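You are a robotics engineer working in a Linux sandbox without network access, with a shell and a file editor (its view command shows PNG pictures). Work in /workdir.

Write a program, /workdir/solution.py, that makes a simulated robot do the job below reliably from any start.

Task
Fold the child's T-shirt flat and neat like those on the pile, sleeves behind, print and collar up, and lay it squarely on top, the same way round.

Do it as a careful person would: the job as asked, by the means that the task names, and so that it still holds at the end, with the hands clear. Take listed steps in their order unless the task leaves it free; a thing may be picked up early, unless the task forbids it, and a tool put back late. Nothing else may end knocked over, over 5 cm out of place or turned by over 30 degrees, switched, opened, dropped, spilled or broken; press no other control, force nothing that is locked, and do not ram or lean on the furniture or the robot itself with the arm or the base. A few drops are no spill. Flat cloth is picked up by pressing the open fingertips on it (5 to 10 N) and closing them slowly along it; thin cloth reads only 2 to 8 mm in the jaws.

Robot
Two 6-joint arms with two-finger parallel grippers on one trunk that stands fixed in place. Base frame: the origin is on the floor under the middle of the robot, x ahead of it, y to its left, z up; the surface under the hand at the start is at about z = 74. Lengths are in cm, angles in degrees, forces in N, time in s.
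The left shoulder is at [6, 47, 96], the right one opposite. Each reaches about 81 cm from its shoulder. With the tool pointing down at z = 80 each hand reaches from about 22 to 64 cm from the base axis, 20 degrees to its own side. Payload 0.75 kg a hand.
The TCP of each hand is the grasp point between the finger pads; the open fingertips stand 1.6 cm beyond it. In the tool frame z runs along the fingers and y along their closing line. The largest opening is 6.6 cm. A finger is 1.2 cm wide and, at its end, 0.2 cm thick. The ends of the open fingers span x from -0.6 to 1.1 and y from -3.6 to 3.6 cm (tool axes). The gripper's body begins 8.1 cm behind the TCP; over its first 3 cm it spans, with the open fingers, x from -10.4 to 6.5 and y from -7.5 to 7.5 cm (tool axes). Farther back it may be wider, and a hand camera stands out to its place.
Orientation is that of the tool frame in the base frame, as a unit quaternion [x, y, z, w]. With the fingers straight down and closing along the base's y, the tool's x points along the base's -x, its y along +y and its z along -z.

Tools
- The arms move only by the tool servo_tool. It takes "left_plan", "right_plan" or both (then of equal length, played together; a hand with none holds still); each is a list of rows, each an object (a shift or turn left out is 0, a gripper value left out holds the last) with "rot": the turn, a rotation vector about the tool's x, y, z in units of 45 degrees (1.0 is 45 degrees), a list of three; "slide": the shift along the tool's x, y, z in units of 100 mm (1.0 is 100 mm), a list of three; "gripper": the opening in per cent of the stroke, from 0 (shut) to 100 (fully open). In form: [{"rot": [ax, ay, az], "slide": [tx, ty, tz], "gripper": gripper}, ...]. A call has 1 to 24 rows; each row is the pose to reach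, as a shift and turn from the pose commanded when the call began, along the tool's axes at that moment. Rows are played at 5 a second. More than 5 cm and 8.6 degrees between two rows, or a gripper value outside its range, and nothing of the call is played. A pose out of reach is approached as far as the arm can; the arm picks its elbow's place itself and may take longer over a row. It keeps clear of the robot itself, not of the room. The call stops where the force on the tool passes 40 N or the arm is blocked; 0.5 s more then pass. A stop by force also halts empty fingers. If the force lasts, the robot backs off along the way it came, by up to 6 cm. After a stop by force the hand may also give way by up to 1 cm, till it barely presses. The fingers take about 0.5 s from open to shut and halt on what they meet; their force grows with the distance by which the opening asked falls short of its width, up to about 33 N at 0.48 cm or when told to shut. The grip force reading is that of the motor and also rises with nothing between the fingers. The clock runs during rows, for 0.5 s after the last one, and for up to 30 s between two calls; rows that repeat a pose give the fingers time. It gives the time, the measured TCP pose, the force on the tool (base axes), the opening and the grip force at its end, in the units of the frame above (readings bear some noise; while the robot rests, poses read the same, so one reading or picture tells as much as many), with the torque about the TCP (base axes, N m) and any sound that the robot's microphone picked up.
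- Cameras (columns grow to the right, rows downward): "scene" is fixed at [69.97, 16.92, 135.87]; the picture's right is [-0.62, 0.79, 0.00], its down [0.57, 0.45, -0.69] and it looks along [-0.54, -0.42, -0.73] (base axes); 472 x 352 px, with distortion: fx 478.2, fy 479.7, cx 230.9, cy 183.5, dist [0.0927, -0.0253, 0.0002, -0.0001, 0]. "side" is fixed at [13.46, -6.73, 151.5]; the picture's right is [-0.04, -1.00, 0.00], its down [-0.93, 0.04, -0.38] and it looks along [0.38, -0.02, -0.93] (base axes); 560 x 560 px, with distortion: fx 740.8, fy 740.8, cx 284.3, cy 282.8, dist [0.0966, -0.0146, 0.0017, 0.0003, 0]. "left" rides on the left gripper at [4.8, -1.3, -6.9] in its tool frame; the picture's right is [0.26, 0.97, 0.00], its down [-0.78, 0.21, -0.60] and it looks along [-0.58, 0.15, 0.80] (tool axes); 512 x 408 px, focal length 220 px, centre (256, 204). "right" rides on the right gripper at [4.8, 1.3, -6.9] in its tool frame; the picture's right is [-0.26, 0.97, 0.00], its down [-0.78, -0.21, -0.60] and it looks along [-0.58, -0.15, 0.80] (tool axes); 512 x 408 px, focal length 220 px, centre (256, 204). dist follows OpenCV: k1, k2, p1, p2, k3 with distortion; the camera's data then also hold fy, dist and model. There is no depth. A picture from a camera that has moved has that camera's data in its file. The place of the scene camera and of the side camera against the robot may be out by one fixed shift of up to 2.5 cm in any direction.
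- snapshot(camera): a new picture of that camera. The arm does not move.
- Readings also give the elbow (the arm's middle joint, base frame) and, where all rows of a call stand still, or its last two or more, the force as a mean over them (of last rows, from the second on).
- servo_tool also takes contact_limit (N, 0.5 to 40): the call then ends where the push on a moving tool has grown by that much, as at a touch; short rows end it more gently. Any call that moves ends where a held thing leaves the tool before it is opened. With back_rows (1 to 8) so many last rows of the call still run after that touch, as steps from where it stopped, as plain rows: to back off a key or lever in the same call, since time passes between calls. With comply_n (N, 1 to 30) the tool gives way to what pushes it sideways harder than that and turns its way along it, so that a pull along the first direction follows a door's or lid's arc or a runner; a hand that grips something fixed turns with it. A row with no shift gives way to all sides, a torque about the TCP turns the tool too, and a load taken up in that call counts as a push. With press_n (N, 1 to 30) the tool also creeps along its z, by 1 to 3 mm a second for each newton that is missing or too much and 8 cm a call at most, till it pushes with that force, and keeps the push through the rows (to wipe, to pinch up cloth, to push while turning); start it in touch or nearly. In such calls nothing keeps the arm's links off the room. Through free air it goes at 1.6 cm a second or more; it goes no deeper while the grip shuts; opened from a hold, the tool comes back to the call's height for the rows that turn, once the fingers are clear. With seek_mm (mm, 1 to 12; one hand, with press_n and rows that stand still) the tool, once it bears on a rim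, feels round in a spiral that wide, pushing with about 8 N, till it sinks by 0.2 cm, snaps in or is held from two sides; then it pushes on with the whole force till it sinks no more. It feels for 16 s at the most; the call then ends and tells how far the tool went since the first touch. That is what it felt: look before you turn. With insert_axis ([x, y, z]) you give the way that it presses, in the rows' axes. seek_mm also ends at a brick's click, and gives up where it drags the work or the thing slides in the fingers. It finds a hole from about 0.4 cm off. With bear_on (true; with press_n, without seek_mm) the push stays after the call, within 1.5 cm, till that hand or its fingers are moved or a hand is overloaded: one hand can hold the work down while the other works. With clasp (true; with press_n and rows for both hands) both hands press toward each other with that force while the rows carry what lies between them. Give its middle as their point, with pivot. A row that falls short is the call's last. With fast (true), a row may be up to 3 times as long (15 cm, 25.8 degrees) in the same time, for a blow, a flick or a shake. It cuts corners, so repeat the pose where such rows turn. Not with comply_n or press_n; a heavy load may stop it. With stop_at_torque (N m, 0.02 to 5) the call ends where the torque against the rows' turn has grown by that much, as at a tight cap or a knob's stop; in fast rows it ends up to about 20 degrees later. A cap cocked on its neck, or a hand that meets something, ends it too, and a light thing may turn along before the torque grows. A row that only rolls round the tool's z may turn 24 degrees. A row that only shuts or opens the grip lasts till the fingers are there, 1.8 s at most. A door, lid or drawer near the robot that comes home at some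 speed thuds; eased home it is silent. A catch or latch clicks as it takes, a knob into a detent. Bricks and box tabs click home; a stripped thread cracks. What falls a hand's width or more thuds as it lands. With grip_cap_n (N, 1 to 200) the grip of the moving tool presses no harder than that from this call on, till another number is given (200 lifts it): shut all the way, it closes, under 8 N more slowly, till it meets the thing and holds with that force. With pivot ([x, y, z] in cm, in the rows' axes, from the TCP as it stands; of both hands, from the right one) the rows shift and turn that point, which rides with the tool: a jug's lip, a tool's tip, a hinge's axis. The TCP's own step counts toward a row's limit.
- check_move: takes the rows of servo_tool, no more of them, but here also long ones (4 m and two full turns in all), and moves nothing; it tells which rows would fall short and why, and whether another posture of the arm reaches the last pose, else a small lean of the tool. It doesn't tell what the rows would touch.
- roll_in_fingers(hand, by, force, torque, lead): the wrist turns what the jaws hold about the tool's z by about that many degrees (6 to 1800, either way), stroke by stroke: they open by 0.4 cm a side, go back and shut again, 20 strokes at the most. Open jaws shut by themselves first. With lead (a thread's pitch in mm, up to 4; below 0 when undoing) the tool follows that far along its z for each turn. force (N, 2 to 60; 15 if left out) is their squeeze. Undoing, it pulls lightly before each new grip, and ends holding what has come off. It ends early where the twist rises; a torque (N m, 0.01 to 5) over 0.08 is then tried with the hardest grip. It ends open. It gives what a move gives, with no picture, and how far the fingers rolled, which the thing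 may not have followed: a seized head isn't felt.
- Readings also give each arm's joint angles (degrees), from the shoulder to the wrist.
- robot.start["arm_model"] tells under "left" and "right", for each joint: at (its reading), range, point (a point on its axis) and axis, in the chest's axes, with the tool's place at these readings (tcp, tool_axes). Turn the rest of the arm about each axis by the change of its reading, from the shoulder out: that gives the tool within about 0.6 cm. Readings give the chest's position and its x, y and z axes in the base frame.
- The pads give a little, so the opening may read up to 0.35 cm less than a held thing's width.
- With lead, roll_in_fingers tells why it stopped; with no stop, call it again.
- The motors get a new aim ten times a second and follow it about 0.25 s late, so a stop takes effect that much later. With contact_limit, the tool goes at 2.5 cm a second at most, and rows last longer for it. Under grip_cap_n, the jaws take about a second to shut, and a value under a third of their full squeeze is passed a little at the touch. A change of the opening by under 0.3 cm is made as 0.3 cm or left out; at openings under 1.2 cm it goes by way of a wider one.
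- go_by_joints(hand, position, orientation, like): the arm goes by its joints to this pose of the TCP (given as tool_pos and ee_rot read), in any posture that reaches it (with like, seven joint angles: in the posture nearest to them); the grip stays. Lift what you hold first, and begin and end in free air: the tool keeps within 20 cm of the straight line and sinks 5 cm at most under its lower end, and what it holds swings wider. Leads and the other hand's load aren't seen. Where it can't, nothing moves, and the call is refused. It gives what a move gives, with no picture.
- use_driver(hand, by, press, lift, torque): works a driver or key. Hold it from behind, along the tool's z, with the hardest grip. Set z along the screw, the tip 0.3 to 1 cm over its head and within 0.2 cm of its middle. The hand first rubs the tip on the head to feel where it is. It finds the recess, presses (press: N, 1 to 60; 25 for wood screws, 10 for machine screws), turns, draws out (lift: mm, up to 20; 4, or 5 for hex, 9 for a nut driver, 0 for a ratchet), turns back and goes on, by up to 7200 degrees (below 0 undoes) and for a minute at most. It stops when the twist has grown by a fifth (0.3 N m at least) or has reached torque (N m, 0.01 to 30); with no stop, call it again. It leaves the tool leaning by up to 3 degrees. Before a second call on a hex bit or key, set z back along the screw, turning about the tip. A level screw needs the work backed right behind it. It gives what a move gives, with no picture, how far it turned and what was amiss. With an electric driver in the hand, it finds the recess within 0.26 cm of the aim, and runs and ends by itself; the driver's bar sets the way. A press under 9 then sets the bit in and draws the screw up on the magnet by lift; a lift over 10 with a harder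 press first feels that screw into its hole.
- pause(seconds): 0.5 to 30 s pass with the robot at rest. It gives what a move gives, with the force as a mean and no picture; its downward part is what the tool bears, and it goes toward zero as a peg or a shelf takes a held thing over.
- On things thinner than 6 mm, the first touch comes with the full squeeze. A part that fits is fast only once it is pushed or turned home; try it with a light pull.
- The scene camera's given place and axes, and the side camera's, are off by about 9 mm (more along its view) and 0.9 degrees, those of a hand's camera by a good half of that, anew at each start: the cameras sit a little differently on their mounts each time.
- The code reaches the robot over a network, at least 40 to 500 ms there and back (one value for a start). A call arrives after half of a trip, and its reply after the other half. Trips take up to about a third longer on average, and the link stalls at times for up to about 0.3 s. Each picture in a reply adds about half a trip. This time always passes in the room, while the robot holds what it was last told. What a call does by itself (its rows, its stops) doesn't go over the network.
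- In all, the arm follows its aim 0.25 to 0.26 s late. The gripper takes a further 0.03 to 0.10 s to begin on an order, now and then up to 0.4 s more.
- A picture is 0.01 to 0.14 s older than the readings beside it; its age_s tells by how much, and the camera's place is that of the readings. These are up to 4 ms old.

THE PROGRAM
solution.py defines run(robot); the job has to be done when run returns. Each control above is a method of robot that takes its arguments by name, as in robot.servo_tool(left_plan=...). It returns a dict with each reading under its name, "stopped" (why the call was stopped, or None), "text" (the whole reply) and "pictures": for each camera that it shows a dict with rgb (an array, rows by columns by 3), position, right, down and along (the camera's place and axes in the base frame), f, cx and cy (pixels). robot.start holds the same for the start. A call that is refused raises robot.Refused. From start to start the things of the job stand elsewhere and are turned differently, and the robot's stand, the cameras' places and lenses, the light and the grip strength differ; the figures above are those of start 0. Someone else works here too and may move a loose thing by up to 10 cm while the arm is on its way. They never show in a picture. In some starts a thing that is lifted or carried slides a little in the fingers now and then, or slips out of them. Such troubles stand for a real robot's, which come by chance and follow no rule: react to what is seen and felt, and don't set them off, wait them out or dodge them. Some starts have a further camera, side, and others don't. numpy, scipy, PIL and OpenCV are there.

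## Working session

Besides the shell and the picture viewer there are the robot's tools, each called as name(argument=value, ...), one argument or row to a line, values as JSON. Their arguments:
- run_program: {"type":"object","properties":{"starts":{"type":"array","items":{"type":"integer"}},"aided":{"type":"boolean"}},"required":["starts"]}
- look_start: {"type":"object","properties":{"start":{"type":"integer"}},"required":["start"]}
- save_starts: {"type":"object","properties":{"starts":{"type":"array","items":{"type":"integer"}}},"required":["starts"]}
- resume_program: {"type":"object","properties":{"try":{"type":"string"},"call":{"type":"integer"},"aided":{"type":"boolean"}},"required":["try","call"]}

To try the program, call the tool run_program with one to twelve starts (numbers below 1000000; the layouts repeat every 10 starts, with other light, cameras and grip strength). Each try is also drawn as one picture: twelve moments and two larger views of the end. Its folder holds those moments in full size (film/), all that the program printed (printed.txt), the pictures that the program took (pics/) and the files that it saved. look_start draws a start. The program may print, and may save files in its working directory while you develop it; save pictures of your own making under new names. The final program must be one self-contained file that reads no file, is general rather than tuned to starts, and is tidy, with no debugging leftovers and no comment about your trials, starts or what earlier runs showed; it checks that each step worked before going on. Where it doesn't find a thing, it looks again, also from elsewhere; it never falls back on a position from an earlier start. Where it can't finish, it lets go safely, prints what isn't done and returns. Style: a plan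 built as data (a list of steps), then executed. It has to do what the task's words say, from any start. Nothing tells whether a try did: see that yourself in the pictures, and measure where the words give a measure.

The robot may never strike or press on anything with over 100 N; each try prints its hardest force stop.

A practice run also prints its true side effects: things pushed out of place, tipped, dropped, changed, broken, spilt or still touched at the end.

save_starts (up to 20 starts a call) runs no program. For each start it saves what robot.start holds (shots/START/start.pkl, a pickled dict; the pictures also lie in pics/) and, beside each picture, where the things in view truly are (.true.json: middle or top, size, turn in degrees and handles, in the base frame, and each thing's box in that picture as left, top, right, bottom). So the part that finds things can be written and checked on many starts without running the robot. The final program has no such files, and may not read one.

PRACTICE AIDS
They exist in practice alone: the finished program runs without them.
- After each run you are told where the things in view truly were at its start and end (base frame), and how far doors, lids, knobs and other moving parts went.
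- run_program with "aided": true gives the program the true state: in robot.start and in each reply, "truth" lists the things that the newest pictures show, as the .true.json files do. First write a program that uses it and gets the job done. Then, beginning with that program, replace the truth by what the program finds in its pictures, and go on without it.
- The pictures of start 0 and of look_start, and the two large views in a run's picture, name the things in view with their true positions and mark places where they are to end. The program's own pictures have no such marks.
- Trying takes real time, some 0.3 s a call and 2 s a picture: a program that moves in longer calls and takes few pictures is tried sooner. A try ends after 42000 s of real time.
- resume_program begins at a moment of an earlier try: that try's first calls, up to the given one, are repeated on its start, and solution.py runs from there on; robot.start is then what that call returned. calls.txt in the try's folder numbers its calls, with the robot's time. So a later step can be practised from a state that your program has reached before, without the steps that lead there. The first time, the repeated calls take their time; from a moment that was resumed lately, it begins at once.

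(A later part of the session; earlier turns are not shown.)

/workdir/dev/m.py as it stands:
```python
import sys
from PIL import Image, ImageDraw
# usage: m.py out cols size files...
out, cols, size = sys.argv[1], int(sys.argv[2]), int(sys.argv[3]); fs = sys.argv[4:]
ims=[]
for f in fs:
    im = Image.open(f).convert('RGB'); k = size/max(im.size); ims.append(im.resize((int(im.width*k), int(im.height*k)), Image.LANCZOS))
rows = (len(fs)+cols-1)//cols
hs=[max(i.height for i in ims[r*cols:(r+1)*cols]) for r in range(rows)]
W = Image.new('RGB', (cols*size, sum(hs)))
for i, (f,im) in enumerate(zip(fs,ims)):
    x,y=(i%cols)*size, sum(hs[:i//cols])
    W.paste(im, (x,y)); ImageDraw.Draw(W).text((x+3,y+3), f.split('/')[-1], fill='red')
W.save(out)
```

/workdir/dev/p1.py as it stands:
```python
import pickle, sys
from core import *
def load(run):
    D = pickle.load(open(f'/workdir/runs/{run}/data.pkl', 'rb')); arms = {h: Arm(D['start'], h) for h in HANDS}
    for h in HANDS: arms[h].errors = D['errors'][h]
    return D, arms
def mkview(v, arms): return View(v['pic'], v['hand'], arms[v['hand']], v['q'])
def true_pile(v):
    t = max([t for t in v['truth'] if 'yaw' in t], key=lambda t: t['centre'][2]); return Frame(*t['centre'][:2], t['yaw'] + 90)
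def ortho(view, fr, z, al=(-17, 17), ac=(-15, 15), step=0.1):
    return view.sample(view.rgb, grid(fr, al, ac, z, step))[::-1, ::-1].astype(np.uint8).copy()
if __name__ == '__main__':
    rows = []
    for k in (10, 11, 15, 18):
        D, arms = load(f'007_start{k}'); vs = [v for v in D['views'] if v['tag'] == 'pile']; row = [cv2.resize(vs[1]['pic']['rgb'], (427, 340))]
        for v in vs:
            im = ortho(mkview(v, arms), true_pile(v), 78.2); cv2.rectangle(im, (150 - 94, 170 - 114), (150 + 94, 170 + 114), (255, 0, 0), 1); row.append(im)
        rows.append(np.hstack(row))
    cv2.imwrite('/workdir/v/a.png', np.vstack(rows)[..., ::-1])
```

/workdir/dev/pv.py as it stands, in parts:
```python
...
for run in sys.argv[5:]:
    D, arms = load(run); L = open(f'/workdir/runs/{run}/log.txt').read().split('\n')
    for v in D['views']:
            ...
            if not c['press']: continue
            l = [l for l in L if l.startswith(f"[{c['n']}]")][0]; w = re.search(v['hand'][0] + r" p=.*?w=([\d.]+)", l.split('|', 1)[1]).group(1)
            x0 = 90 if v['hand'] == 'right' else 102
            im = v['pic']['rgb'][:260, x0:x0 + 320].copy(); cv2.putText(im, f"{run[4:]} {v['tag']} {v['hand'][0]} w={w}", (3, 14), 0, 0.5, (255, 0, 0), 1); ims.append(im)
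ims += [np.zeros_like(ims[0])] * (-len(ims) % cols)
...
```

View /workdir/v/a.png

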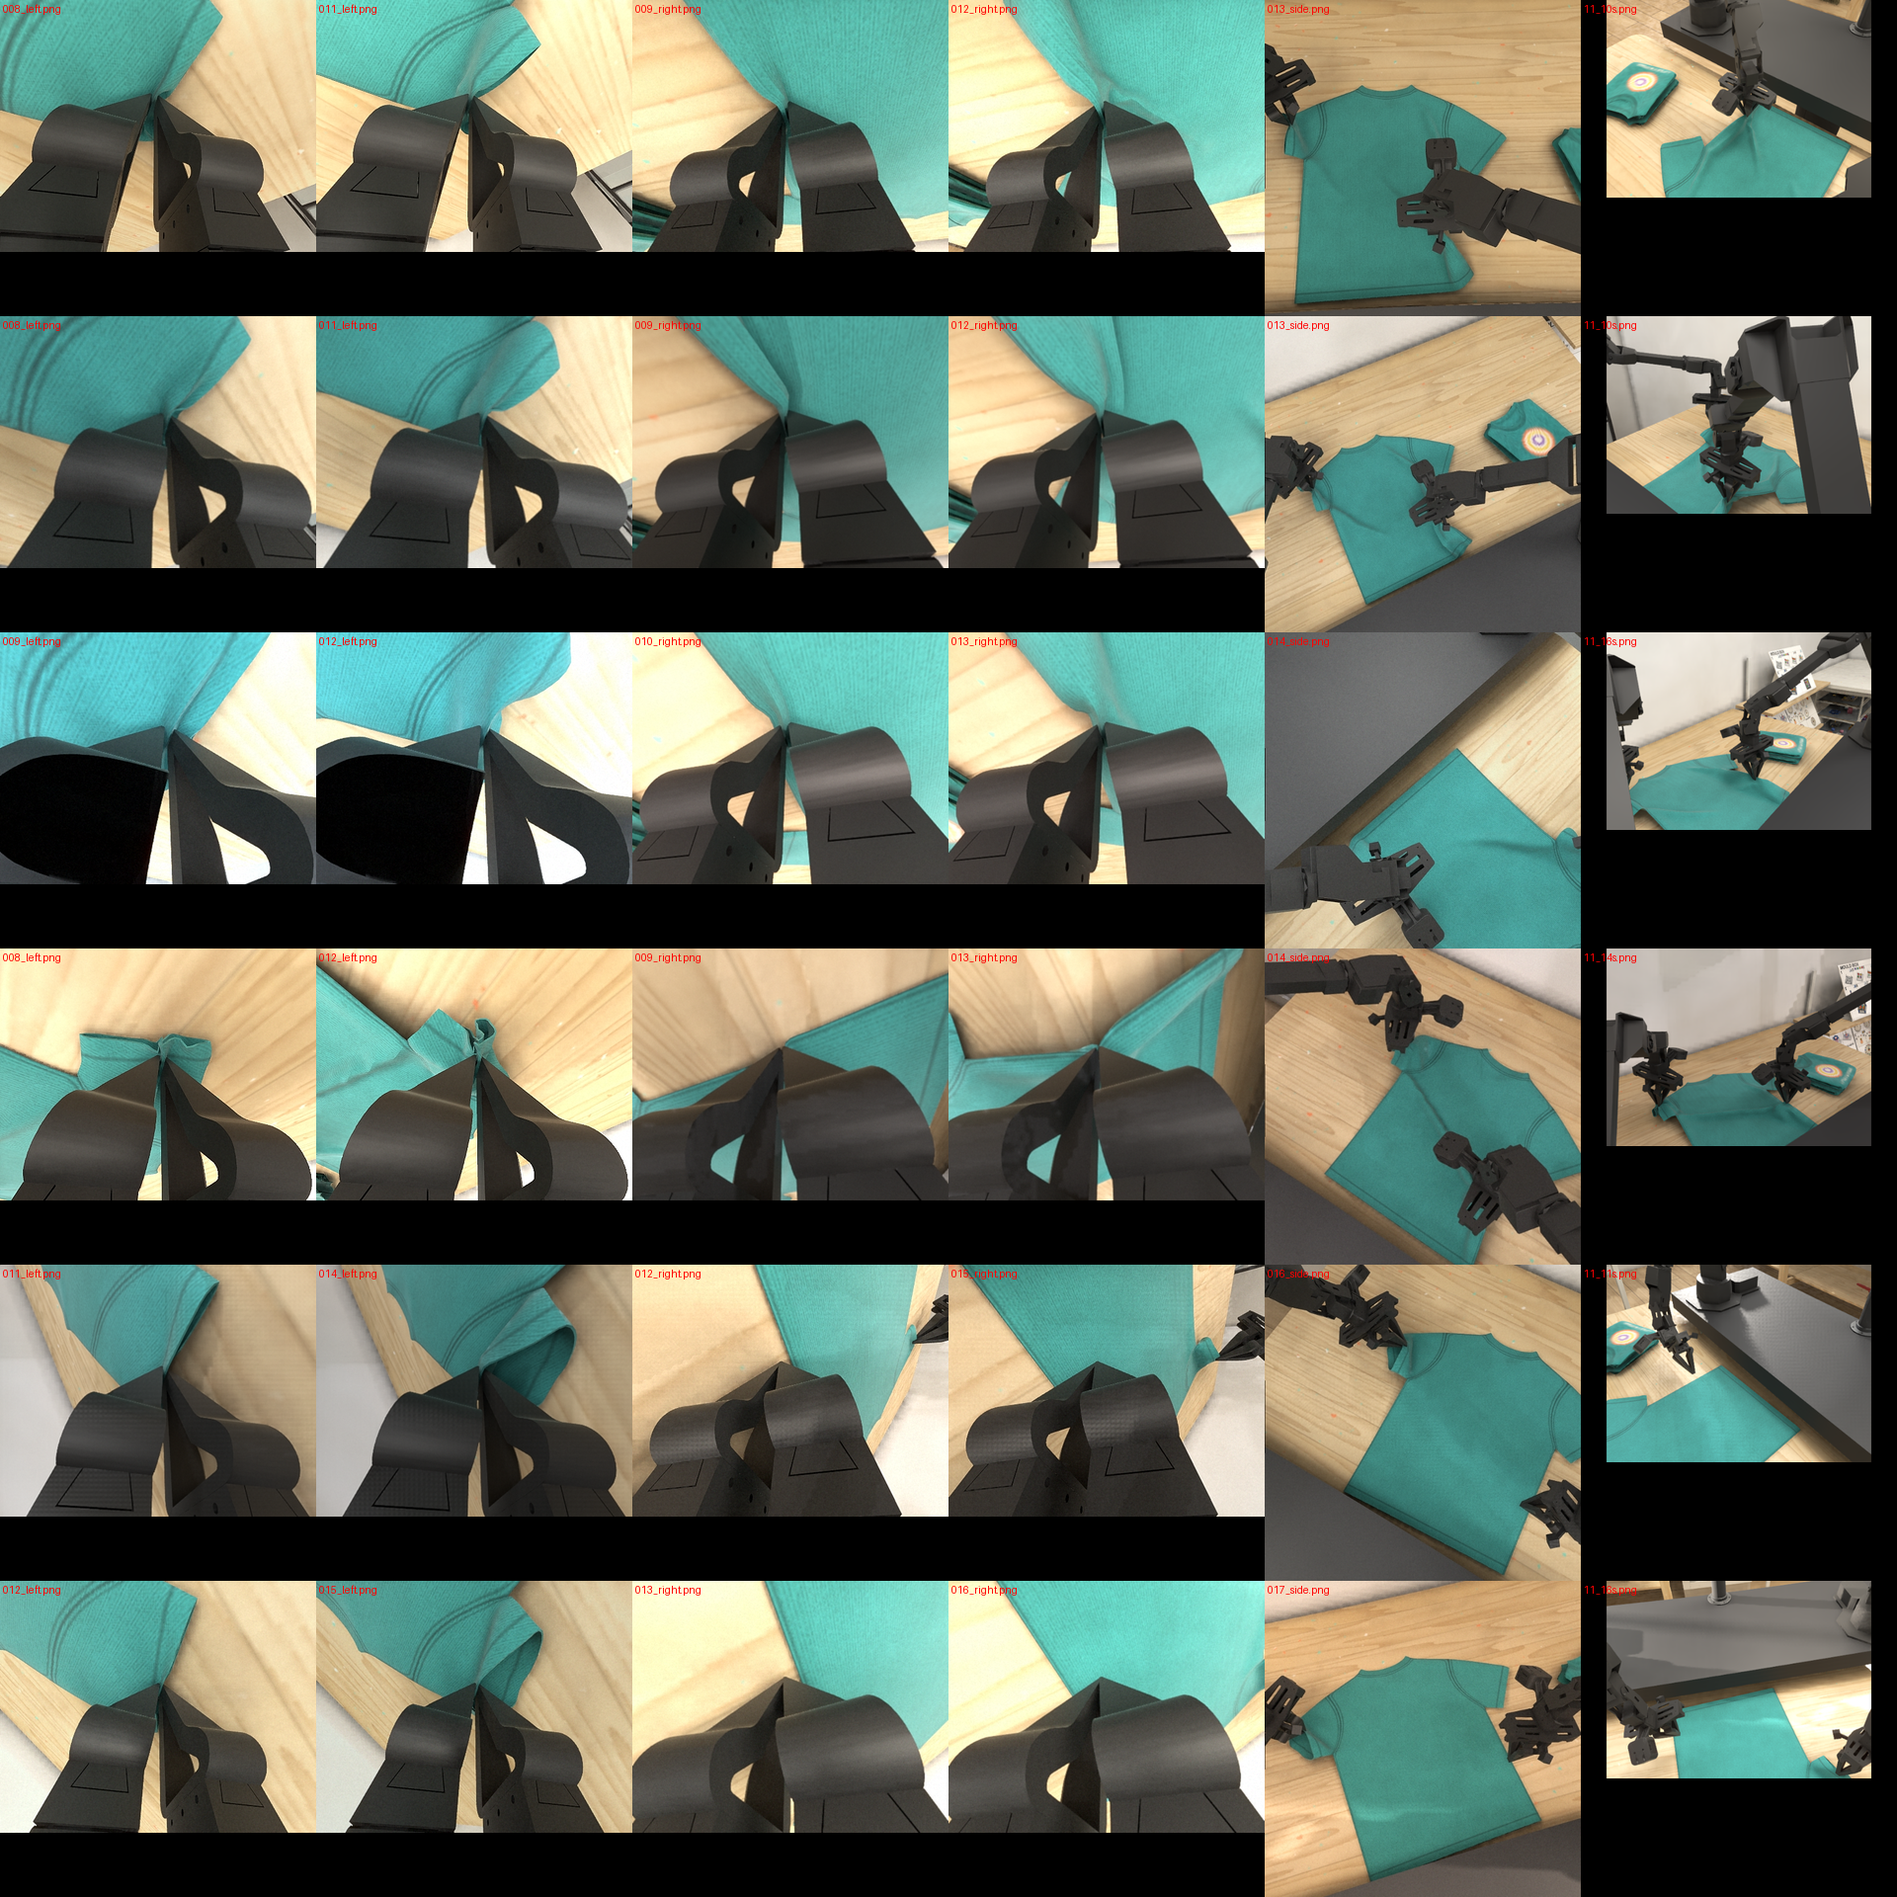

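```bash
cd /workdir/dev; cat > pl.py <<'EOF'
"""usage: pl.py out cols tagregex hand runs... -> pictures taken before a release"""
import sys, re
from p1 import *
out, cols, pat, hand = sys.argv[1], int(sys.argv[2]), sys.argv[3], sys.argv[4]; ims = []
for run in sys.argv[5:]:
    D, arms = load(run); L = open(f'/workdir/runs/{run}/log.txt').read().split('\n')
    for v in D['views']:
        if re.search(pat, v['tag']) and v['hand'] in hand:
            c = [c for c in D['calls'] if c['n'] < v['n'] and c['hand'] == v['hand']][-1]
            if c['press']: continue
            l = [l for l in L if l.startswith(f"[{c['n']}]")][0]; w = re.search(v['hand'][0] + r" p=.*?w=([\d.]+)", l.split('|', 1)[1]).group(1)
            im = cv2.resize(v['pic']['rgb'][:300], None, fx=0.85, fy=0.85); cv2.putText(im, f"{run[4:]} {v['tag']} {v['hand'][0]} w={w}", (3, 14), 0, 0.5, (255, 0, 0), 1); ims.append(im)
ims += [np.zeros_like(ims[0])] * (-len(ims) % cols)
cv2.imwrite(out, np.vstack([np.hstack(ims[i:i + cols]) for i in range(0, len(ims), cols)])[..., ::-1])
EOF
python3 pl.py ../v/a.png 4 'fold' 'left right' 008_start0 008_start5 008_start6 008_start13 008_start2 008_start4; grep -hE "LOOK (turned|near|dragged|far)|PINCH fold" ../runs/008_start{0,2,4,5,6,8,11,13}/log.txt | cut -c1-220
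```

```text
LOOK turned (49.4, 10.7) heading 72.7 [] n 168 share 0.74 out [-0.91  0.5 ] TRUE corners [[57.9, -15.9], [26.5, -5.4], [28.7, 29.7], [76.4, 14.4]] neck [55.1, 30.5, 74.2] top 74.9 open 1.0
PINCH fold1 0 {'left': (0.36, 'tilt', 4.9), 'right': (0.22, 'tilt', 5.1)}
LOOK near (48.1, 10.6) heading 73.3 [6.44 6.99] n 221 share 0.84 out [-0.85  0.48] TRUE corners [[57.0, -15.9], [40.1, -9.7], [60.8, 18.3], [75.2, 14.8]] neck [53.6, 30.3, 74.2] top 76.1 open 0.74
LOOK dragged (32.5, 12.7) heading 91.2 [7.38 7.41] n 190 share 0.79 out [-0.99  0.48] TRUE corners [[48.7, -9.3], [30.0, -8.7], [41.7, 24.1], [56.9, 25.1]] neck [31.8, 33.9, 74.2] top 75.9 open 0.74
PINCH fold-1 0 {'left': (0.21, 'tilt', 2.5), 'right': (0.21, 'tilt', 2.9)}
LOOK far (31.2, 14.0) heading 84.8 [ 5.49  7.1  11.2   9.04] n 215 share 0.76 out [-2.01  0.67] TRUE corners [[33.2, -8.7], [28.1, -8.0], [38.8, 23.3], [25.5, 24.2]] neck [32.8, 33.4, 74.2] top 76.7 open 0.47
LOOK turned (48.8, 11.1) heading 73.3 [] n 174 share 0.99 out [-0.59  0.18] TRUE corners [[59.0, -14.8], [27.3, -5.4], [28.4, 29.9], [76.6, 16.0]] neck [54.7, 31.4, 74.2] top 74.7 open 1.0
PINCH fold1 0 {'left': (0.25, 'tilt', 2.9), 'right': (0.2, 'tilt', 3.0)}
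LOOK near (47.6, 11.0) heading 74.8 [8.01 7.29] n 230 share 0.98 out [-0.43  0.13] TRUE corners [[58.3, -14.8], [40.7, -9.5], [57.9, 19.2], [75.3, 16.5]] neck [53.1, 31.3, 74.2] top 75.9 open 0.77
LOOK dragged (32.4, 13.0) heading 90.7 [8.28 7.28] n 200 share 1.0 out [-0.25  0.47] TRUE corners [[50.0, -8.8], [31.0, -8.9], [39.9, 23.6], [57.4, 25.8]] neck [32.0, 34.0, 74.2] top 75.9 open 0.77
PINCH fold-1 0 {'left': (0.35, 'tilt', 0.7), 'right': (0.3, 'tilt', 1.2)}
LOOK far (32.4, 13.0) heading 85.0 [6.93 7.31 9.88 8.18] n 220 share 0.93 out [-0.86  0.18] TRUE corners [[33.0, -8.9], [29.9, -8.9], [39.9, 22.8], [26.0, 24.8]] neck [33.9, 33.4, 74.2] top 76.7 open 0.48
LOOK turned (48.9, 11.1) heading 72.6 [] n 167 share 0.77 out [-0.8   0.45] TRUE corners [[58.9, -14.9], [27.3, -5.2], [28.7, 30.1], [76.8, 15.7]] neck [55.2, 31.4, 74.2] top 74.7 open 1.0
PINCH fold1 0 {'left': (0.22, 'tilt', 5.2), 'right': (0.19, 'tilt', 4.6)}
LOOK near (48.0, 11.0) heading 73.3 [8.11 8.23] n 224 share 0.88 out [-0.71  0.22] TRUE corners [[58.2, -15.0], [40.7, -9.1], [58.0, 21.0], [76.0, 15.8]] neck [54.1, 31.2, 74.2] top 76.1 open 0.78
LOOK dragged (32.5, 13.4) heading 91.2 [8.85 8.15] n 174 share 1.0 out [-0.3   0.38] TRUE corners [[50.7, -8.3], [30.5, -9.0], [38.9, 25.3], [57.5, 26.3]] neck [32.0, 34.2, 74.2] top 75.9 open 0.79
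PINCH fold-1 0 {'left': (0.29, 'tilt', 2.9), 'right': (0.34, 'tilt', 3.0)}
LOOK far (33.5, 13.3) heading 88.0 [8.75 8.88 8.37 7.  ] n 193 share 0.94 out [-0.87  0.16] TRUE corners [[32.9, -8.4], [30.2, -8.9], [39.9, 24.5], [24.8, 24.0]] neck [33.6, 33.7, 74.2] top 76.2 open 0.49
LOOK turned (48.3, 10.8) heading 73.5 [] n 166 share 0.81 out [-0.83  0.24] TRUE corners [[58.8, -15.2], [27.2, -5.5], [28.5, 29.6], [76.5, 15.4]] neck [54.8, 31.0, 74.2] top 74.8 open 1.0
PINCH fold1 0 {'left': (0.22, 'tilt', 4.9), 'right': (0.0, 'tilt', 4.9)}
PINCH fold1 1 {'right': (0.14, 'tilt', 7.5)}
LOOK near (47.1, 10.4) heading 74.3 [8.18 8.22] n 224 share 0.98 out [-0.59  0.09] TRUE corners [[57.7, -15.6], [39.6, -9.4], [57.1, 20.6], [75.4, 15.2]] neck [53.5, 30.6, 74.2] top 76.0 open 0.78
LOOK dragged (32.6, 13.3) heading 90.5 [8.68 8.58] n 186 share 1.0 out [-0.3   0.28] TRUE corners [[50.2, -8.6], [30.1, -8.3], [38.9, 25.5], [57.9, 25.8]] neck [32.6, 34.4, 74.2] top 76.0 open 0.79
PINCH fold-1 0 {'left': (0.41, 'tilt', 2.9), 'right': (0.4, 'tilt', 3.0)}
LOOK far (33.8, 13.3) heading 87.1 [ 8.88 10.19  7.09  7.  ] n 203 share 0.92 out [-1.25  0.29] TRUE corners [[31.6, -8.3], [29.8, -8.3], [39.6, 24.7], [26.9, 25.6]] neck [33.4, 33.7, 74.2] top 78.1 open 0.49
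LOOK turned (48.9, 10.5) heading 72.4 [] n 171 share 0.77 out [-1.    0.52] TRUE corners [[58.1, -15.8], [26.8, -5.6], [28.8, 29.6], [76.5, 14.5]] neck [55.1, 30.4, 74.2] top 74.7 open 1.0
PINCH fold1 0 {'left': (0.46, 'tilt', 3.1), 'right': (0.32, 'tilt', 3.0)}
LOOK near (47.8, 10.5) heading 73.2 [7.76 7.51] n 222 share 0.87 out [-0.69  0.62] TRUE corners [[57.3, -15.9], [40.7, -9.4], [58.8, 18.8], [75.5, 14.7]] neck [53.8, 30.3, 74.2] top 75.9 open 0.77
LOOK dragged (32.5, 13.0) heading 90.0 [7.9  8.11] n 187 share 1.0 out [-0.52  0.32] TRUE corners [[49.6, -9.2], [30.8, -8.4], [40.1, 24.3], [57.4, 25.4]] neck [32.1, 33.9, 74.2] top 75.9 open 0.76
PINCH fold-1 0 {'left': (0.29, 'tilt', 0.9), 'right': (0.38, 'tilt', 0.8)}
LOOK far (31.1, 13.6) heading 84.9 [ 6.2   7.   10.01  8.97] n 210 share 0.9 out [-1.48  0.31] TRUE corners [[30.5, -8.6], [29.1, -8.1], [39.7, 23.3], [24.7, 24.5]] neck [33.5, 33.2, 74.2] top 76.6 open 0.47
LOOK turned (49.1, 10.8) heading 72.0 [] n 174 share 0.8 out [-0.82  0.13] TRUE corners [[58.3, -15.6], [27.0, -5.3], [29.1, 30.0], [76.9, 14.7]] neck [55.5, 30.7, 74.2] top 74.8 open 1.0
PINCH fold1 0 {'left': (0.21, 'tilt', 5.2), 'right': (0.21, 'tilt', 4.7)}
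LOOK near (48.2, 10.8) heading 72.0 [7.32 8.3 ] n 227 share 0.96 out [-0.61  0.11] TRUE corners [[57.4, -15.7], [41.0, -9.6], [58.4, 19.9], [76.1, 14.6]] neck [54.6, 30.5, 74.2] top 75.8 open 0.78
LOOK dragged (32.5, 12.8) heading 90.6 [8.06 8.29] n 196 share 1.0 out [-0.3   0.42] TRUE corners [[49.7, -9.4], [31.2, -9.0], [38.9, 24.5], [57.4, 25.2]] neck [32.0, 33.5, 74.2] top 75.8 open 0.78
PINCH fold-1 0 {'left': (0.36, 'tilt', 2.2), 'right': (0.27, 'tilt', 3.1)}
LOOK far (33.0, 12.1) heading 86.2 [8.75 8.29 8.01 7.9 ] n 224 share 0.9 out [-1.42  0.41] TRUE corners [[31.9, -9.3], [29.1, -8.6], [40.0, 23.5], [25.7, 24.5]] neck [34.0, 32.9, 74.2] top 76.4 open 0.48
LOOK turned (48.7, 10.9) heading 72.6 [] n 172 share 0.78 out [-0.99  0.18] TRUE corners [[58.5, -15.5], [27.3, -5.1], [29.3, 29.9], [76.9, 14.7]] neck [55.5, 30.7, 74.2] top 74.9 open 1.0
PINCH fold1 0 {'left': (0.22, 'tilt', 5.3), 'right': (0.15, 'tilt', 4.5)}
LOOK near (47.7, 10.9) heading 73.1 [7.83 8.2 ] n 221 share 0.93 out [-0.67  0.16] TRUE corners [[57.6, -15.6], [40.0, -8.9], [58.4, 20.3], [76.0, 14.9]] neck [54.4, 30.7, 74.2] top 76.0 open 0.78
LOOK dragged (32.5, 13.1) heading 90.6 [8.36 8.43] n 184 share 1.0 out [-0.35  0.33] TRUE corners [[50.2, -9.1], [30.4, -8.5], [39.5, 25.0], [58.1, 25.3]] neck [32.8, 34.0, 74.2] top 76.0 open 0.79
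PINCH fold-1 0 {'left': (0.22, 'tilt', 2.8), 'right': (0.22, 'tilt', 3.2)}
LOOK far (30.9, 13.3) heading 86.2 [ 6.33  7.   10.48 10.38] n 211 share 0.92 out [-1.33  0.18] TRUE corners [[32.0, -8.5], [29.1, -8.4], [40.2, 23.9], [27.1, 25.4]] neck [34.1, 33.2, 74.2] top 76.2 open 0.5
LOOK turned (48.6, 10.8) heading 72.7 [] n 167 share 0.8 out [-0.8   0.37] TRUE corners [[58.5, -15.8], [27.2, -5.7], [28.9, 29.5], [76.7, 14.7]] neck [55.2, 30.5, 74.2] top 74.7 open 1.0
PINCH fold1 0 {'left': (0.2, 'tilt', 4.7), 'right': (0.21, 'tilt', 4.7)}
LOOK near (47.6, 10.7) heading 73.1 [7.69 8.24] n 218 share 0.94 out [-0.63  0.46] TRUE corners [[57.6, -15.7], [40.4, -9.7], [57.8, 20.0], [75.8, 14.8]] neck [54.2, 30.4, 74.2] top 76.4 open 0.77
LOOK dragged (32.4, 13.2) heading 90.5 [8.3  8.33] n 181 share 1.0 out [-0.28  0.47] TRUE corners [[50.2, -9.2], [30.8, -9.1], [39.0, 24.6], [57.8, 25.3]] neck [32.5, 33.7, 74.2] top 76.3 open 0.77
PINCH fold-1 0 {'left': (0.32, 'tilt', 2.3), 'right': (0.38, 'tilt', 3.3)}
LOOK far (31.1, 13.5) heading 84.8 [ 6.56  7.25 10.28  8.83] n 204 share 0.92 out [-0.96  0.22] TRUE corners [[31.5, -9.1], [28.9, -8.6], [39.8, 23.7], [25.9, 24.7]] neck [34.2, 33.2, 74.2] top 76.9 open 0.47
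```

View /workdir/v/a.png

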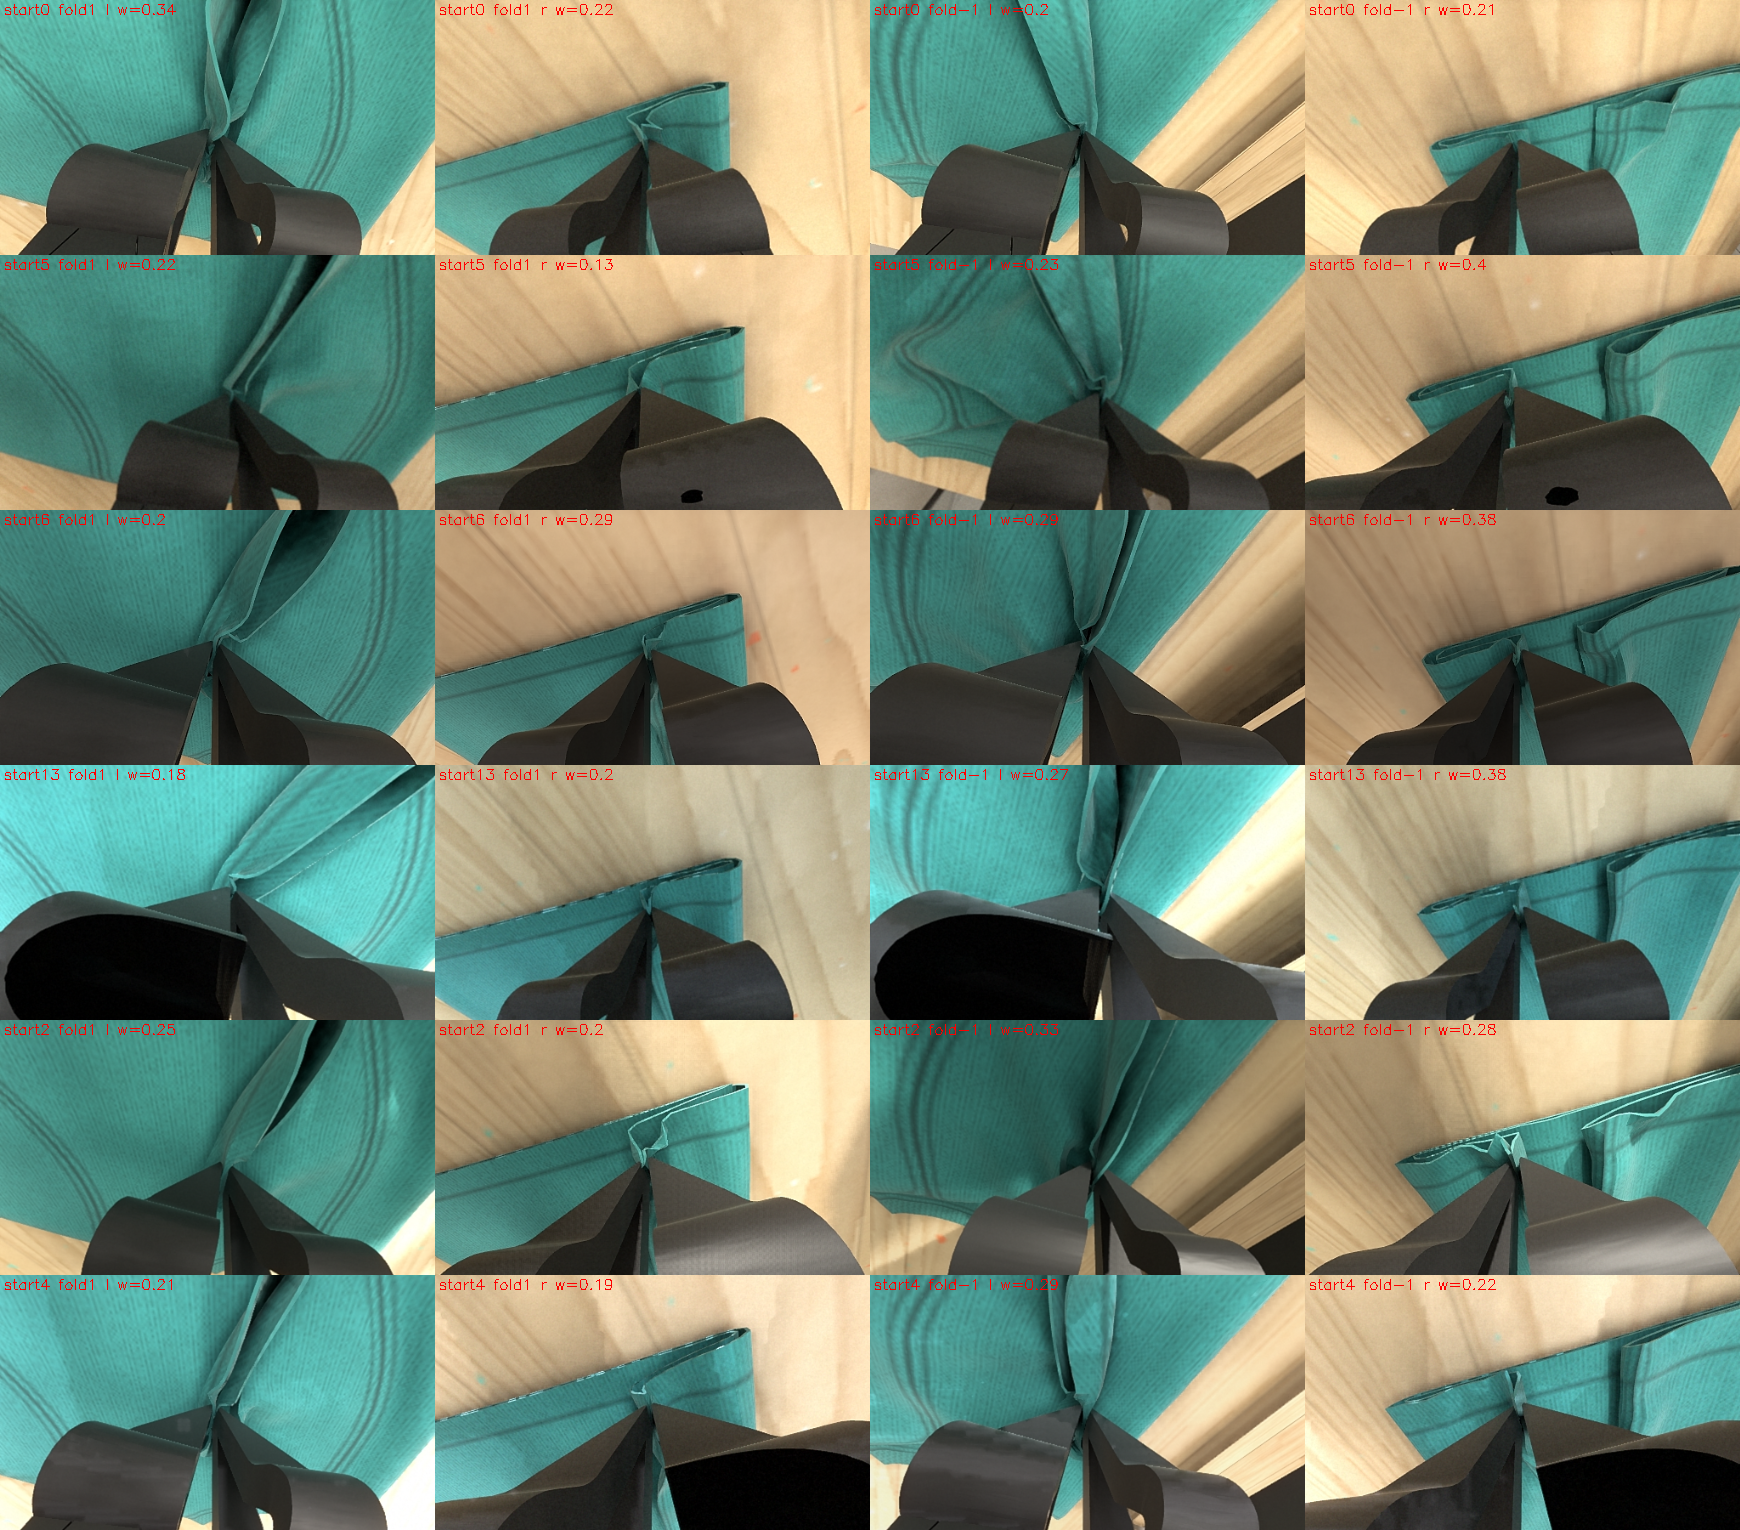

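```bash
cd /workdir/runs/008_start0; sed -n '/LOOK packet/,$p' log.txt | cut -c1-250; ls pics | tail -32 | grep png; python3 ../../dev/m.py ../../v/a.png 5 380 $(ls pics/*.png | tail -20)
```

```text
LOOK packet (54.0, 0.2) heading -5.5 [21.89 17.15] n 232 share 0.62 out [-1.24  1.52] TRUE corners [[62.5, 1.4], [61.9, -2.8], [53.4, 5.9], [53.4, 8.3]] neck [60.1, -2.0, 77.4] top 78.8 open 0.24
[83] look packet t=121.8 real=6 | l p=[39.9 31.4 95. ] e=[-0.1 -0.6 -0. ] re=[-0.6 0.5 0. ] F=[10.1, -4.4, -1.2] w=6.59 g=0.1
[85] look pile t=128.1 real=20 | r p=[ 42.9 -48.3 102.4] e=[-1.1 -0.7 1.4] re=[ 0.8 0.1 -0.2] F=[-9.4, 0.3, -4.9] w=6.59 g=0.0
PILE (42.4, -45.4) heading 16.2 133 0.87 [([41.8, -45.9, 77.1], 16.0), ([42.8, -44.7, 75.0], 13.0)]
[87] tow t=134.0 real=13 | l p=[40.1 31.6 86.6] e=[ 0.1 -0.4 0.6] re=[-0.6 -0.6 -0.3] F=[1.4, -1.2, 4.0] w=6.59 g=0.1
[88] slide t=137.5 real=8 | r p=[52.5 -2.7 82.3] e=[-1.2 -1. 1.3] re=[-0.4 0.4 0.1] F=[-13.7, -12.9, 1.2] w=6.01 g=0.0
[89] slide t=138.6 real=8 | r p=[52.8 -2.8 78.5] e=[-0.9 -1. 1.5] re=[-0.5 0.3 0. ] F=[-13.7, -12.9, 3.1] w=6.01 g=0.0
[90] slide t=139.6 real=27 | r p=[54.2 -1.5 76.5] e=[0.5 0.3 1.2] re=[ 0.3 -0.6 0.1] F=[-14.8, -14.2, 11.0] w=5.99 g=0.1
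[91] slide t=143.5 real=130 press | r p=[ 62.8 -17.8 75.8] e=[-0. 1.9 0.5] re=[ 0.8 -0.7 1. ] F=[-17.7, -5.5, 8.2] w=5.96 g=0.1
[92] slide t=144.9 real=66 | r p=[ 62.3 -27.9 84.1] e=[-0.5 -1.2 -0.2] re=[-0.4 0.8 -0.6] F=[19.9, 7.0, -4.0] w=6.01 g=0.1
[93] slide t=146.3 real=9 | r p=[ 55.5 -21. 93.8] e=[-0.7 -0.6 -1.1] re=[-0.6 1.6 0.5] F=[1.0, 1.4, -7.3] w=6.59 g=0.0
PACKET (61.9, -16.4) heading 17.6 22.24576297531578 17.91411555779347
[95] tow t=148.3 real=6 | r p=[ 54.1 -28. 81.9] e=[-0.5 -0.4 1.1] re=[ 0. -0.6 0.4] F=[2.0, 0.6, 5.4] w=6.59 g=0.0
[96] tow t=149.3 real=3 | r p=[ 54.2 -27.9 78.1] e=[-0.3 -0.4 1.4] re=[ 0.1 -0.5 -0. ] F=[2.6, 1.0, 4.3] w=6.59 g=0.1
[97] tow t=150.4 real=25 | r p=[ 54.1 -28.1 75.4] e=[-0.5 -0.5 0.3] re=[-0. 0.4 -0.9] F=[-20.2, -8.4, 21.7] w=6.59 g=0.2
[98] tow t=153.0 real=99 press | r p=[ 56.4 -25.6 75.2] e=[ 0.1 -0.6 0.6] re=[ 0.5 -1. -0.5] F=[-12.2, -5.0, 10.3] w=0.29 g=33.1
PINCH tow 0 {'right': (0.29, 'tilt', 14.9)}
[100] tow t=155.0 real=55 | r p=[ 54.7 -26.7 80.6] e=[-0.7 -0.5 -0.6] re=[-0.1 0.8 -0.3] F=[18.1, 6.8, -5.4] w=0.29 g=32.7
WATCH {'left': 6.59, 'right': 0.29} TRUE corners [[67.5, -13.2], [68.6, -18.1], [57.4, -12.7], [56.4, -10.4]] neck [68.2, -17.5, 75.2] top 81.2 open 0.25
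[104] tow t=158.0 real=68 | r p=[ 44.9 -40.9 81.4] e=[-0.8 -0.3 0.3] re=[0.2 1. 0.1] F=[13.2, 2.7, -3.3] w=0.29 g=32.8
WATCH {'left': 6.59, 'right': 0.29} TRUE corners [[56.8, -25.5], [58.4, -30.5], [46.9, -26.3], [45.5, -24.3]] neck [58.0, -30.0, 75.1] top 82.2 open 0.24
[108] tow t=161.0 real=54 | r p=[ 35.3 -55. 81. ] e=[-0.5 -0.2 0.3] re=[ 0.8 0.7 -0.1] F=[9.1, -2.8, -4.1] w=0.29 g=32.9
[109] tow t=162.0 real=20 | r p=[ 35.9 -55.1 79.8] e=[ 0. -0.3 0.6] re=[ 0.5 -0.4 0. ] F=[1.7, -0.7, 5.4] w=0.29 g=32.8
[111] tow t=164.6 real=41 | r p=[ 33.3 -57.8 85.9] e=[-0.4 0. -0.3] re=[ 1.1 0.8 -0.1] F=[-0.3, 0.3, -8.3] w=4.47 g=0.0
[112] end t=168.7 real=9 | r p=[ 41.4 -47.1 101.1] e=[-1. -0.7 0.6] re=[ 0.3 -0.1 -0.4] F=[-9.8, 0.6, -4.5] w=6.51 g=0.1
[114] end t=171.9 real=6 | r p=[ 40.9 -46.2 100.8] e=[-0.5 -0.8 0.3] re=[0.3 0.4 0.2] F=[12.3, 0.9, 1.6] w=6.51 g=0.1
[116] end t=173.7 real=3 | r p=[ 32.1 -46.5 93.4] e=[-0.5 -0.7 0.6] re=[ 0. 0.3 -0. ] F=[6.8, 0.3, 2.0] w=6.51 g=0.0
LAID (42.4, -45.4) heading 16.2 TRUE corners [[46.2, -36.2], [48.5, -41.4], [36.9, -38.9], [35.0, -36.6]] neck [48.3, -42.2, 79.4] top 81.8 open 0.27
098_right.png
103_right.png
113_right.png
119_right.png
121_left.png
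122_right.png
123_scene.png
125_left.png
126_right.png
127_scene.png
130_right.png
134_right.png
136_right.png
138_right.png
139_scene.png
140_side.png
```

View /workdir/v/a.png

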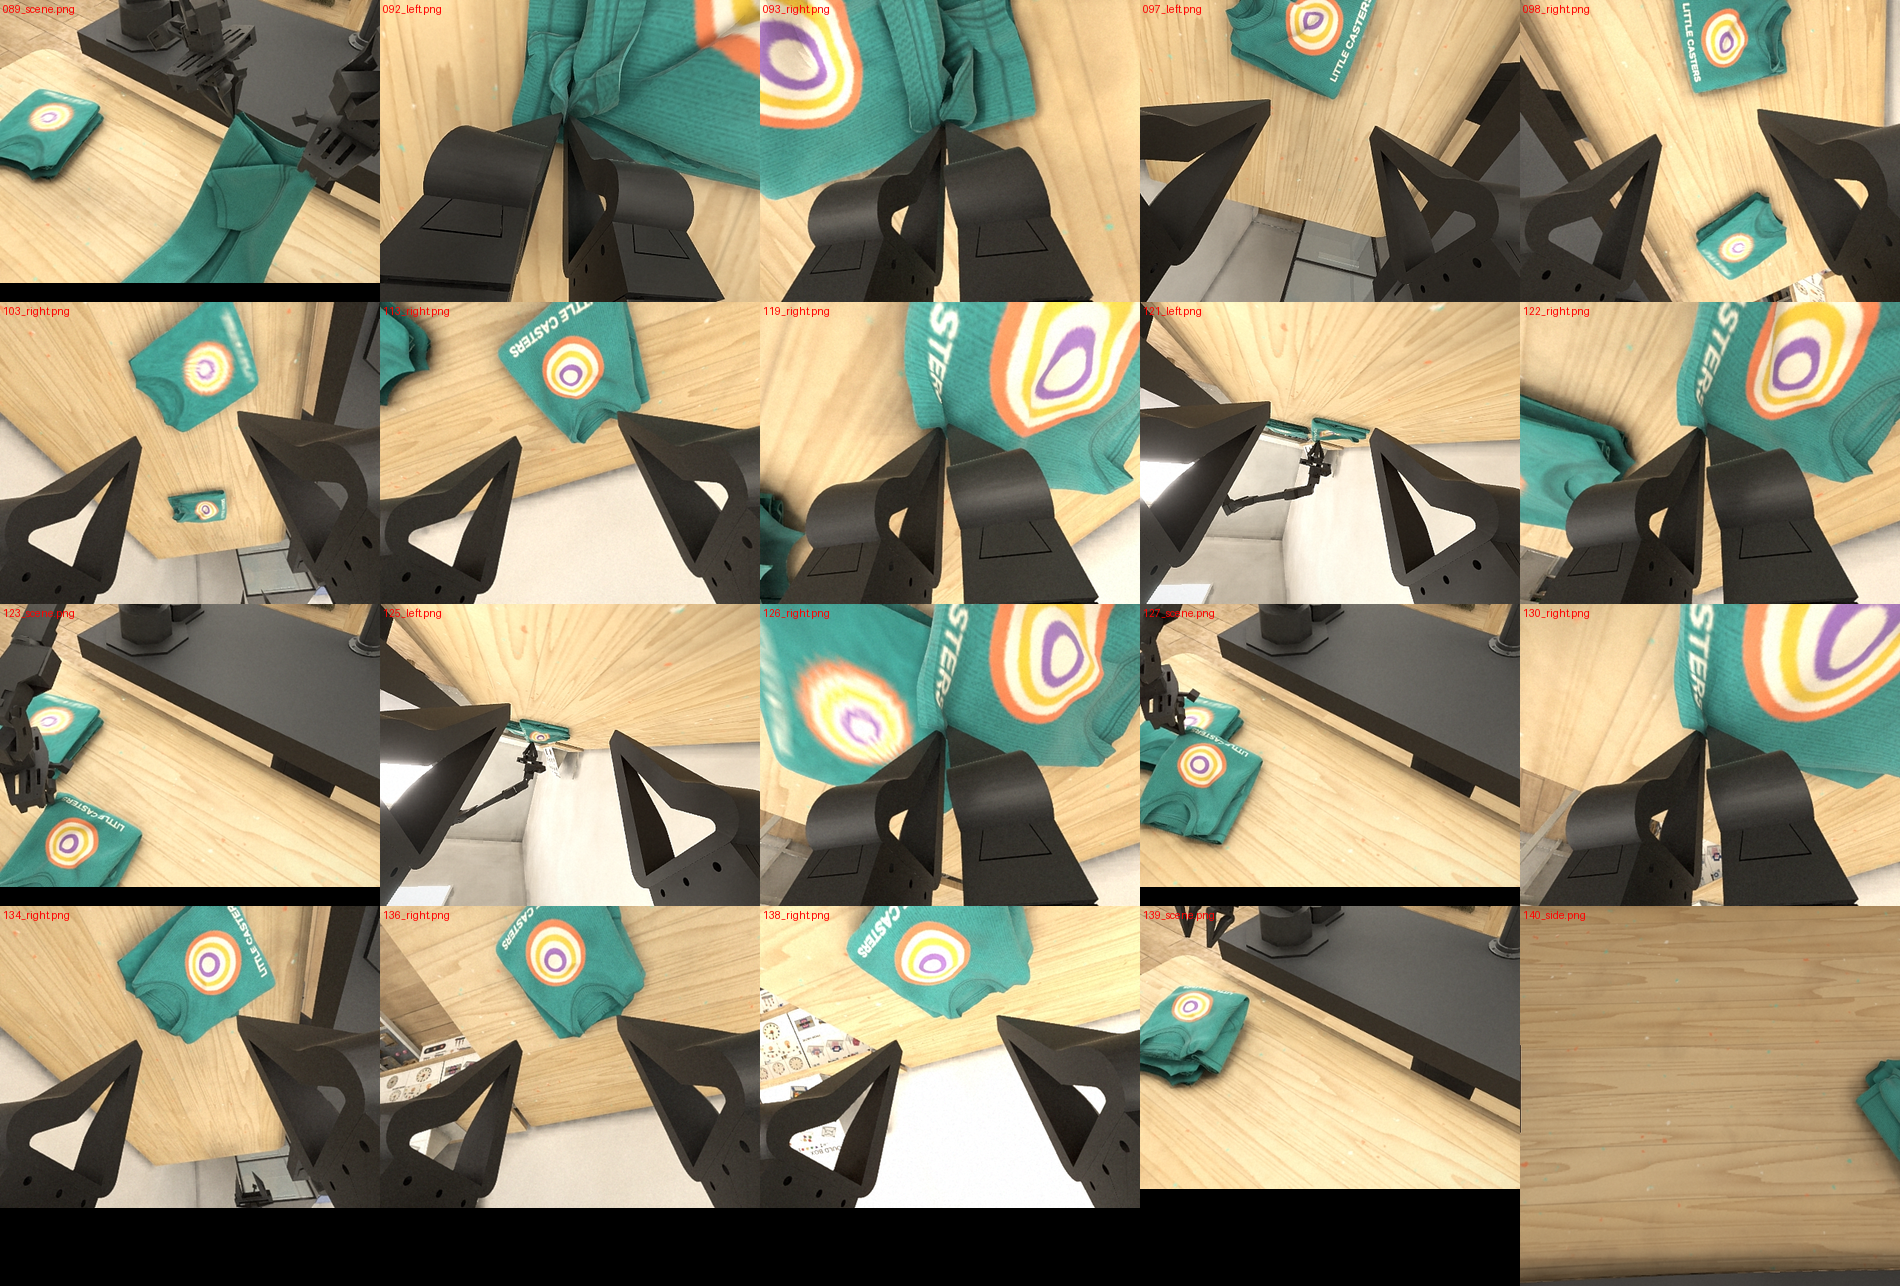

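```bash
cd /workdir/dev; R=15 N=560 python3 look.py ../v/a.png 3 'look (packet|beside)' 008_start0 008_start6 008_start9; grep -hE "WATCH|FAR|LOOK (strip|packet)" ../runs/008_start{0,6,9}/log.txt | cut -c1-200
```

```text
LOOK strip (49.4, 0.4) heading 176.7 [6.76 6.99 9.78 8.51] n 206 share 0.72 out [-1.39  1.77] TRUE corners [[69.3, 1.7], [68.4, -3.8], [37.7, 8.1], [36.7, -5.1]] neck [28.1, 1.2, 74.2] top 76.7 open 0
WATCH {'left': 0.24, 'right': 0.17} TRUE corners [[62.1, 2.3], [61.6, -3.3], [37.6, 7.5], [37.5, -5.0]] neck [31.6, 1.4, 95.0] top 96.3 open 0.35
FAR (38.9, 1.8) heading 168.6 [60.5  -1.03 74.  ] 51 0.69 predicted drag 12.5 got 10.491756252426681
LOOK packet (54.0, 0.2) heading -5.5 [21.89 17.15] n 232 share 0.62 out [-1.24  1.52] TRUE corners [[62.5, 1.4], [61.9, -2.8], [53.4, 5.9], [53.4, 8.3]] neck [60.1, -2.0, 77.4] top 78.8 open 0.24
WATCH {'left': 6.59, 'right': 0.29} TRUE corners [[67.5, -13.2], [68.6, -18.1], [57.4, -12.7], [56.4, -10.4]] neck [68.2, -17.5, 75.2] top 81.2 open 0.25
WATCH {'left': 6.59, 'right': 0.29} TRUE corners [[56.8, -25.5], [58.4, -30.5], [46.9, -26.3], [45.5, -24.3]] neck [58.0, -30.0, 75.1] top 82.2 open 0.24
LOOK strip (49.1, 1.8) heading 180.2 [8.74 7.73 6.87 8.4 ] n 203 share 0.89 out [-1.53  0.45] TRUE corners [[69.5, 0.4], [68.8, -0.9], [37.2, 8.6], [36.9, -6.4]] neck [27.8, 1.4, 74.2] top 76.6 open 0
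WATCH {'left': 0.17, 'right': 0.26} TRUE corners [[61.7, 0.8], [61.2, -0.6], [36.1, 8.3], [37.2, -5.6]] neck [31.2, 1.4, 94.5] top 95.8 open 0.34
FAR (37.3, 1.5) heading 180.4 [59.02  0.68 74.  ] 50 1.0 predicted drag 12.5 got 11.79885156106728
LOOK packet (50.7, 0.9) heading 0.2 [20.24 15.94] n 229 share 0.75 out [-0.3   2.84] TRUE corners [[61.8, 1.1], [61.3, -0.4], [49.5, 7.7], [44.9, 6.3]] neck [58.6, 0.5, 76.2] top 78.1 open 0.24
WATCH {'left': 0.61, 'right': 0.35} TRUE corners [[40.0, 14.2], [39.2, 10.8], [42.7, 19.3], [40.2, 18.1]] neck [43.0, 12.7, 82.0] top 100.6 open 0.09
WATCH {'left': 0.55, 'right': 0.35} TRUE corners [[47.8, -4.6], [48.6, -10.5], [50.6, -3.0], [48.0, -3.2]] neck [51.5, -9.7, 82.6] top 101.2 open 0.12
WATCH {'left': 0.52, 'right': 0.35} TRUE corners [[49.0, -3.5], [48.1, -11.5], [39.1, -4.4], [33.9, -4.1]] neck [45.4, -10.2, 79.9] top 90.4 open 0.2
WATCH {'left': 0.58, 'right': 0.35} TRUE corners [[48.8, -3.8], [47.3, -12.3], [37.5, -4.2], [31.2, -4.3]] neck [44.2, -10.1, 80.3] top 82.2 open 0.25
LOOK strip (48.5, 0.6) heading 175.9 [13.63  9.92  8.34  6.94] n 202 share 0.76 out [-2.21  0.34] TRUE corners [[69.6, -1.7], [67.9, -10.9], [39.5, -8.6], [36.7, -7.0]] neck [28.0, 0.6, 74.2] top 77.3
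WATCH {'left': 0.31, 'right': 0.51} TRUE corners [[62.2, -1.0], [61.1, -10.4], [39.7, -8.5], [41.3, 4.4]] neck [31.5, 0.6, 94.8] top 96.1 open 0.4
FAR (37.3, 0.1) heading 179.6 [58.97 -2.75 74.  ] 52 0.71 predicted drag 12.5 got 11.120369078487016
LOOK packet (51.4, -2.6) heading -5.8 [21.99 20.09] n 238 share 0.63 out [-1.29  2.9 ] TRUE corners [[61.9, -1.1], [60.6, -10.5], [54.7, -7.2], [53.8, 3.8]] neck [58.3, -3.3, 78.2] top 79.9 open 0.29
WATCH {'left': 0.62, 'right': 0.74} TRUE corners [[43.3, 15.7], [44.2, 2.2], [42.2, 5.5], [44.2, 19.2]] neck [45.0, 13.4, 81.5] top 102.1 open 0.1
WATCH {'left': 0.62, 'right': 0.74} TRUE corners [[46.7, -7.8], [51.3, -20.1], [48.8, -16.6], [48.5, -3.7]] neck [48.9, -8.2, 82.1] top 102.4 open 0.1
WATCH {'left': 0.59, 'right': 0.74} TRUE corners [[47.2, -8.6], [47.1, -22.9], [41.4, -17.0], [41.7, -3.4]] neck [48.6, -7.9, 78.5] top 90.9 open 0.22
WATCH {'left': 0.59, 'right': 0.74} TRUE corners [[46.6, -8.0], [46.5, -23.0], [40.5, -17.0], [40.3, -3.0]] neck [47.3, -8.2, 79.2] top 81.9 open 0.29
```

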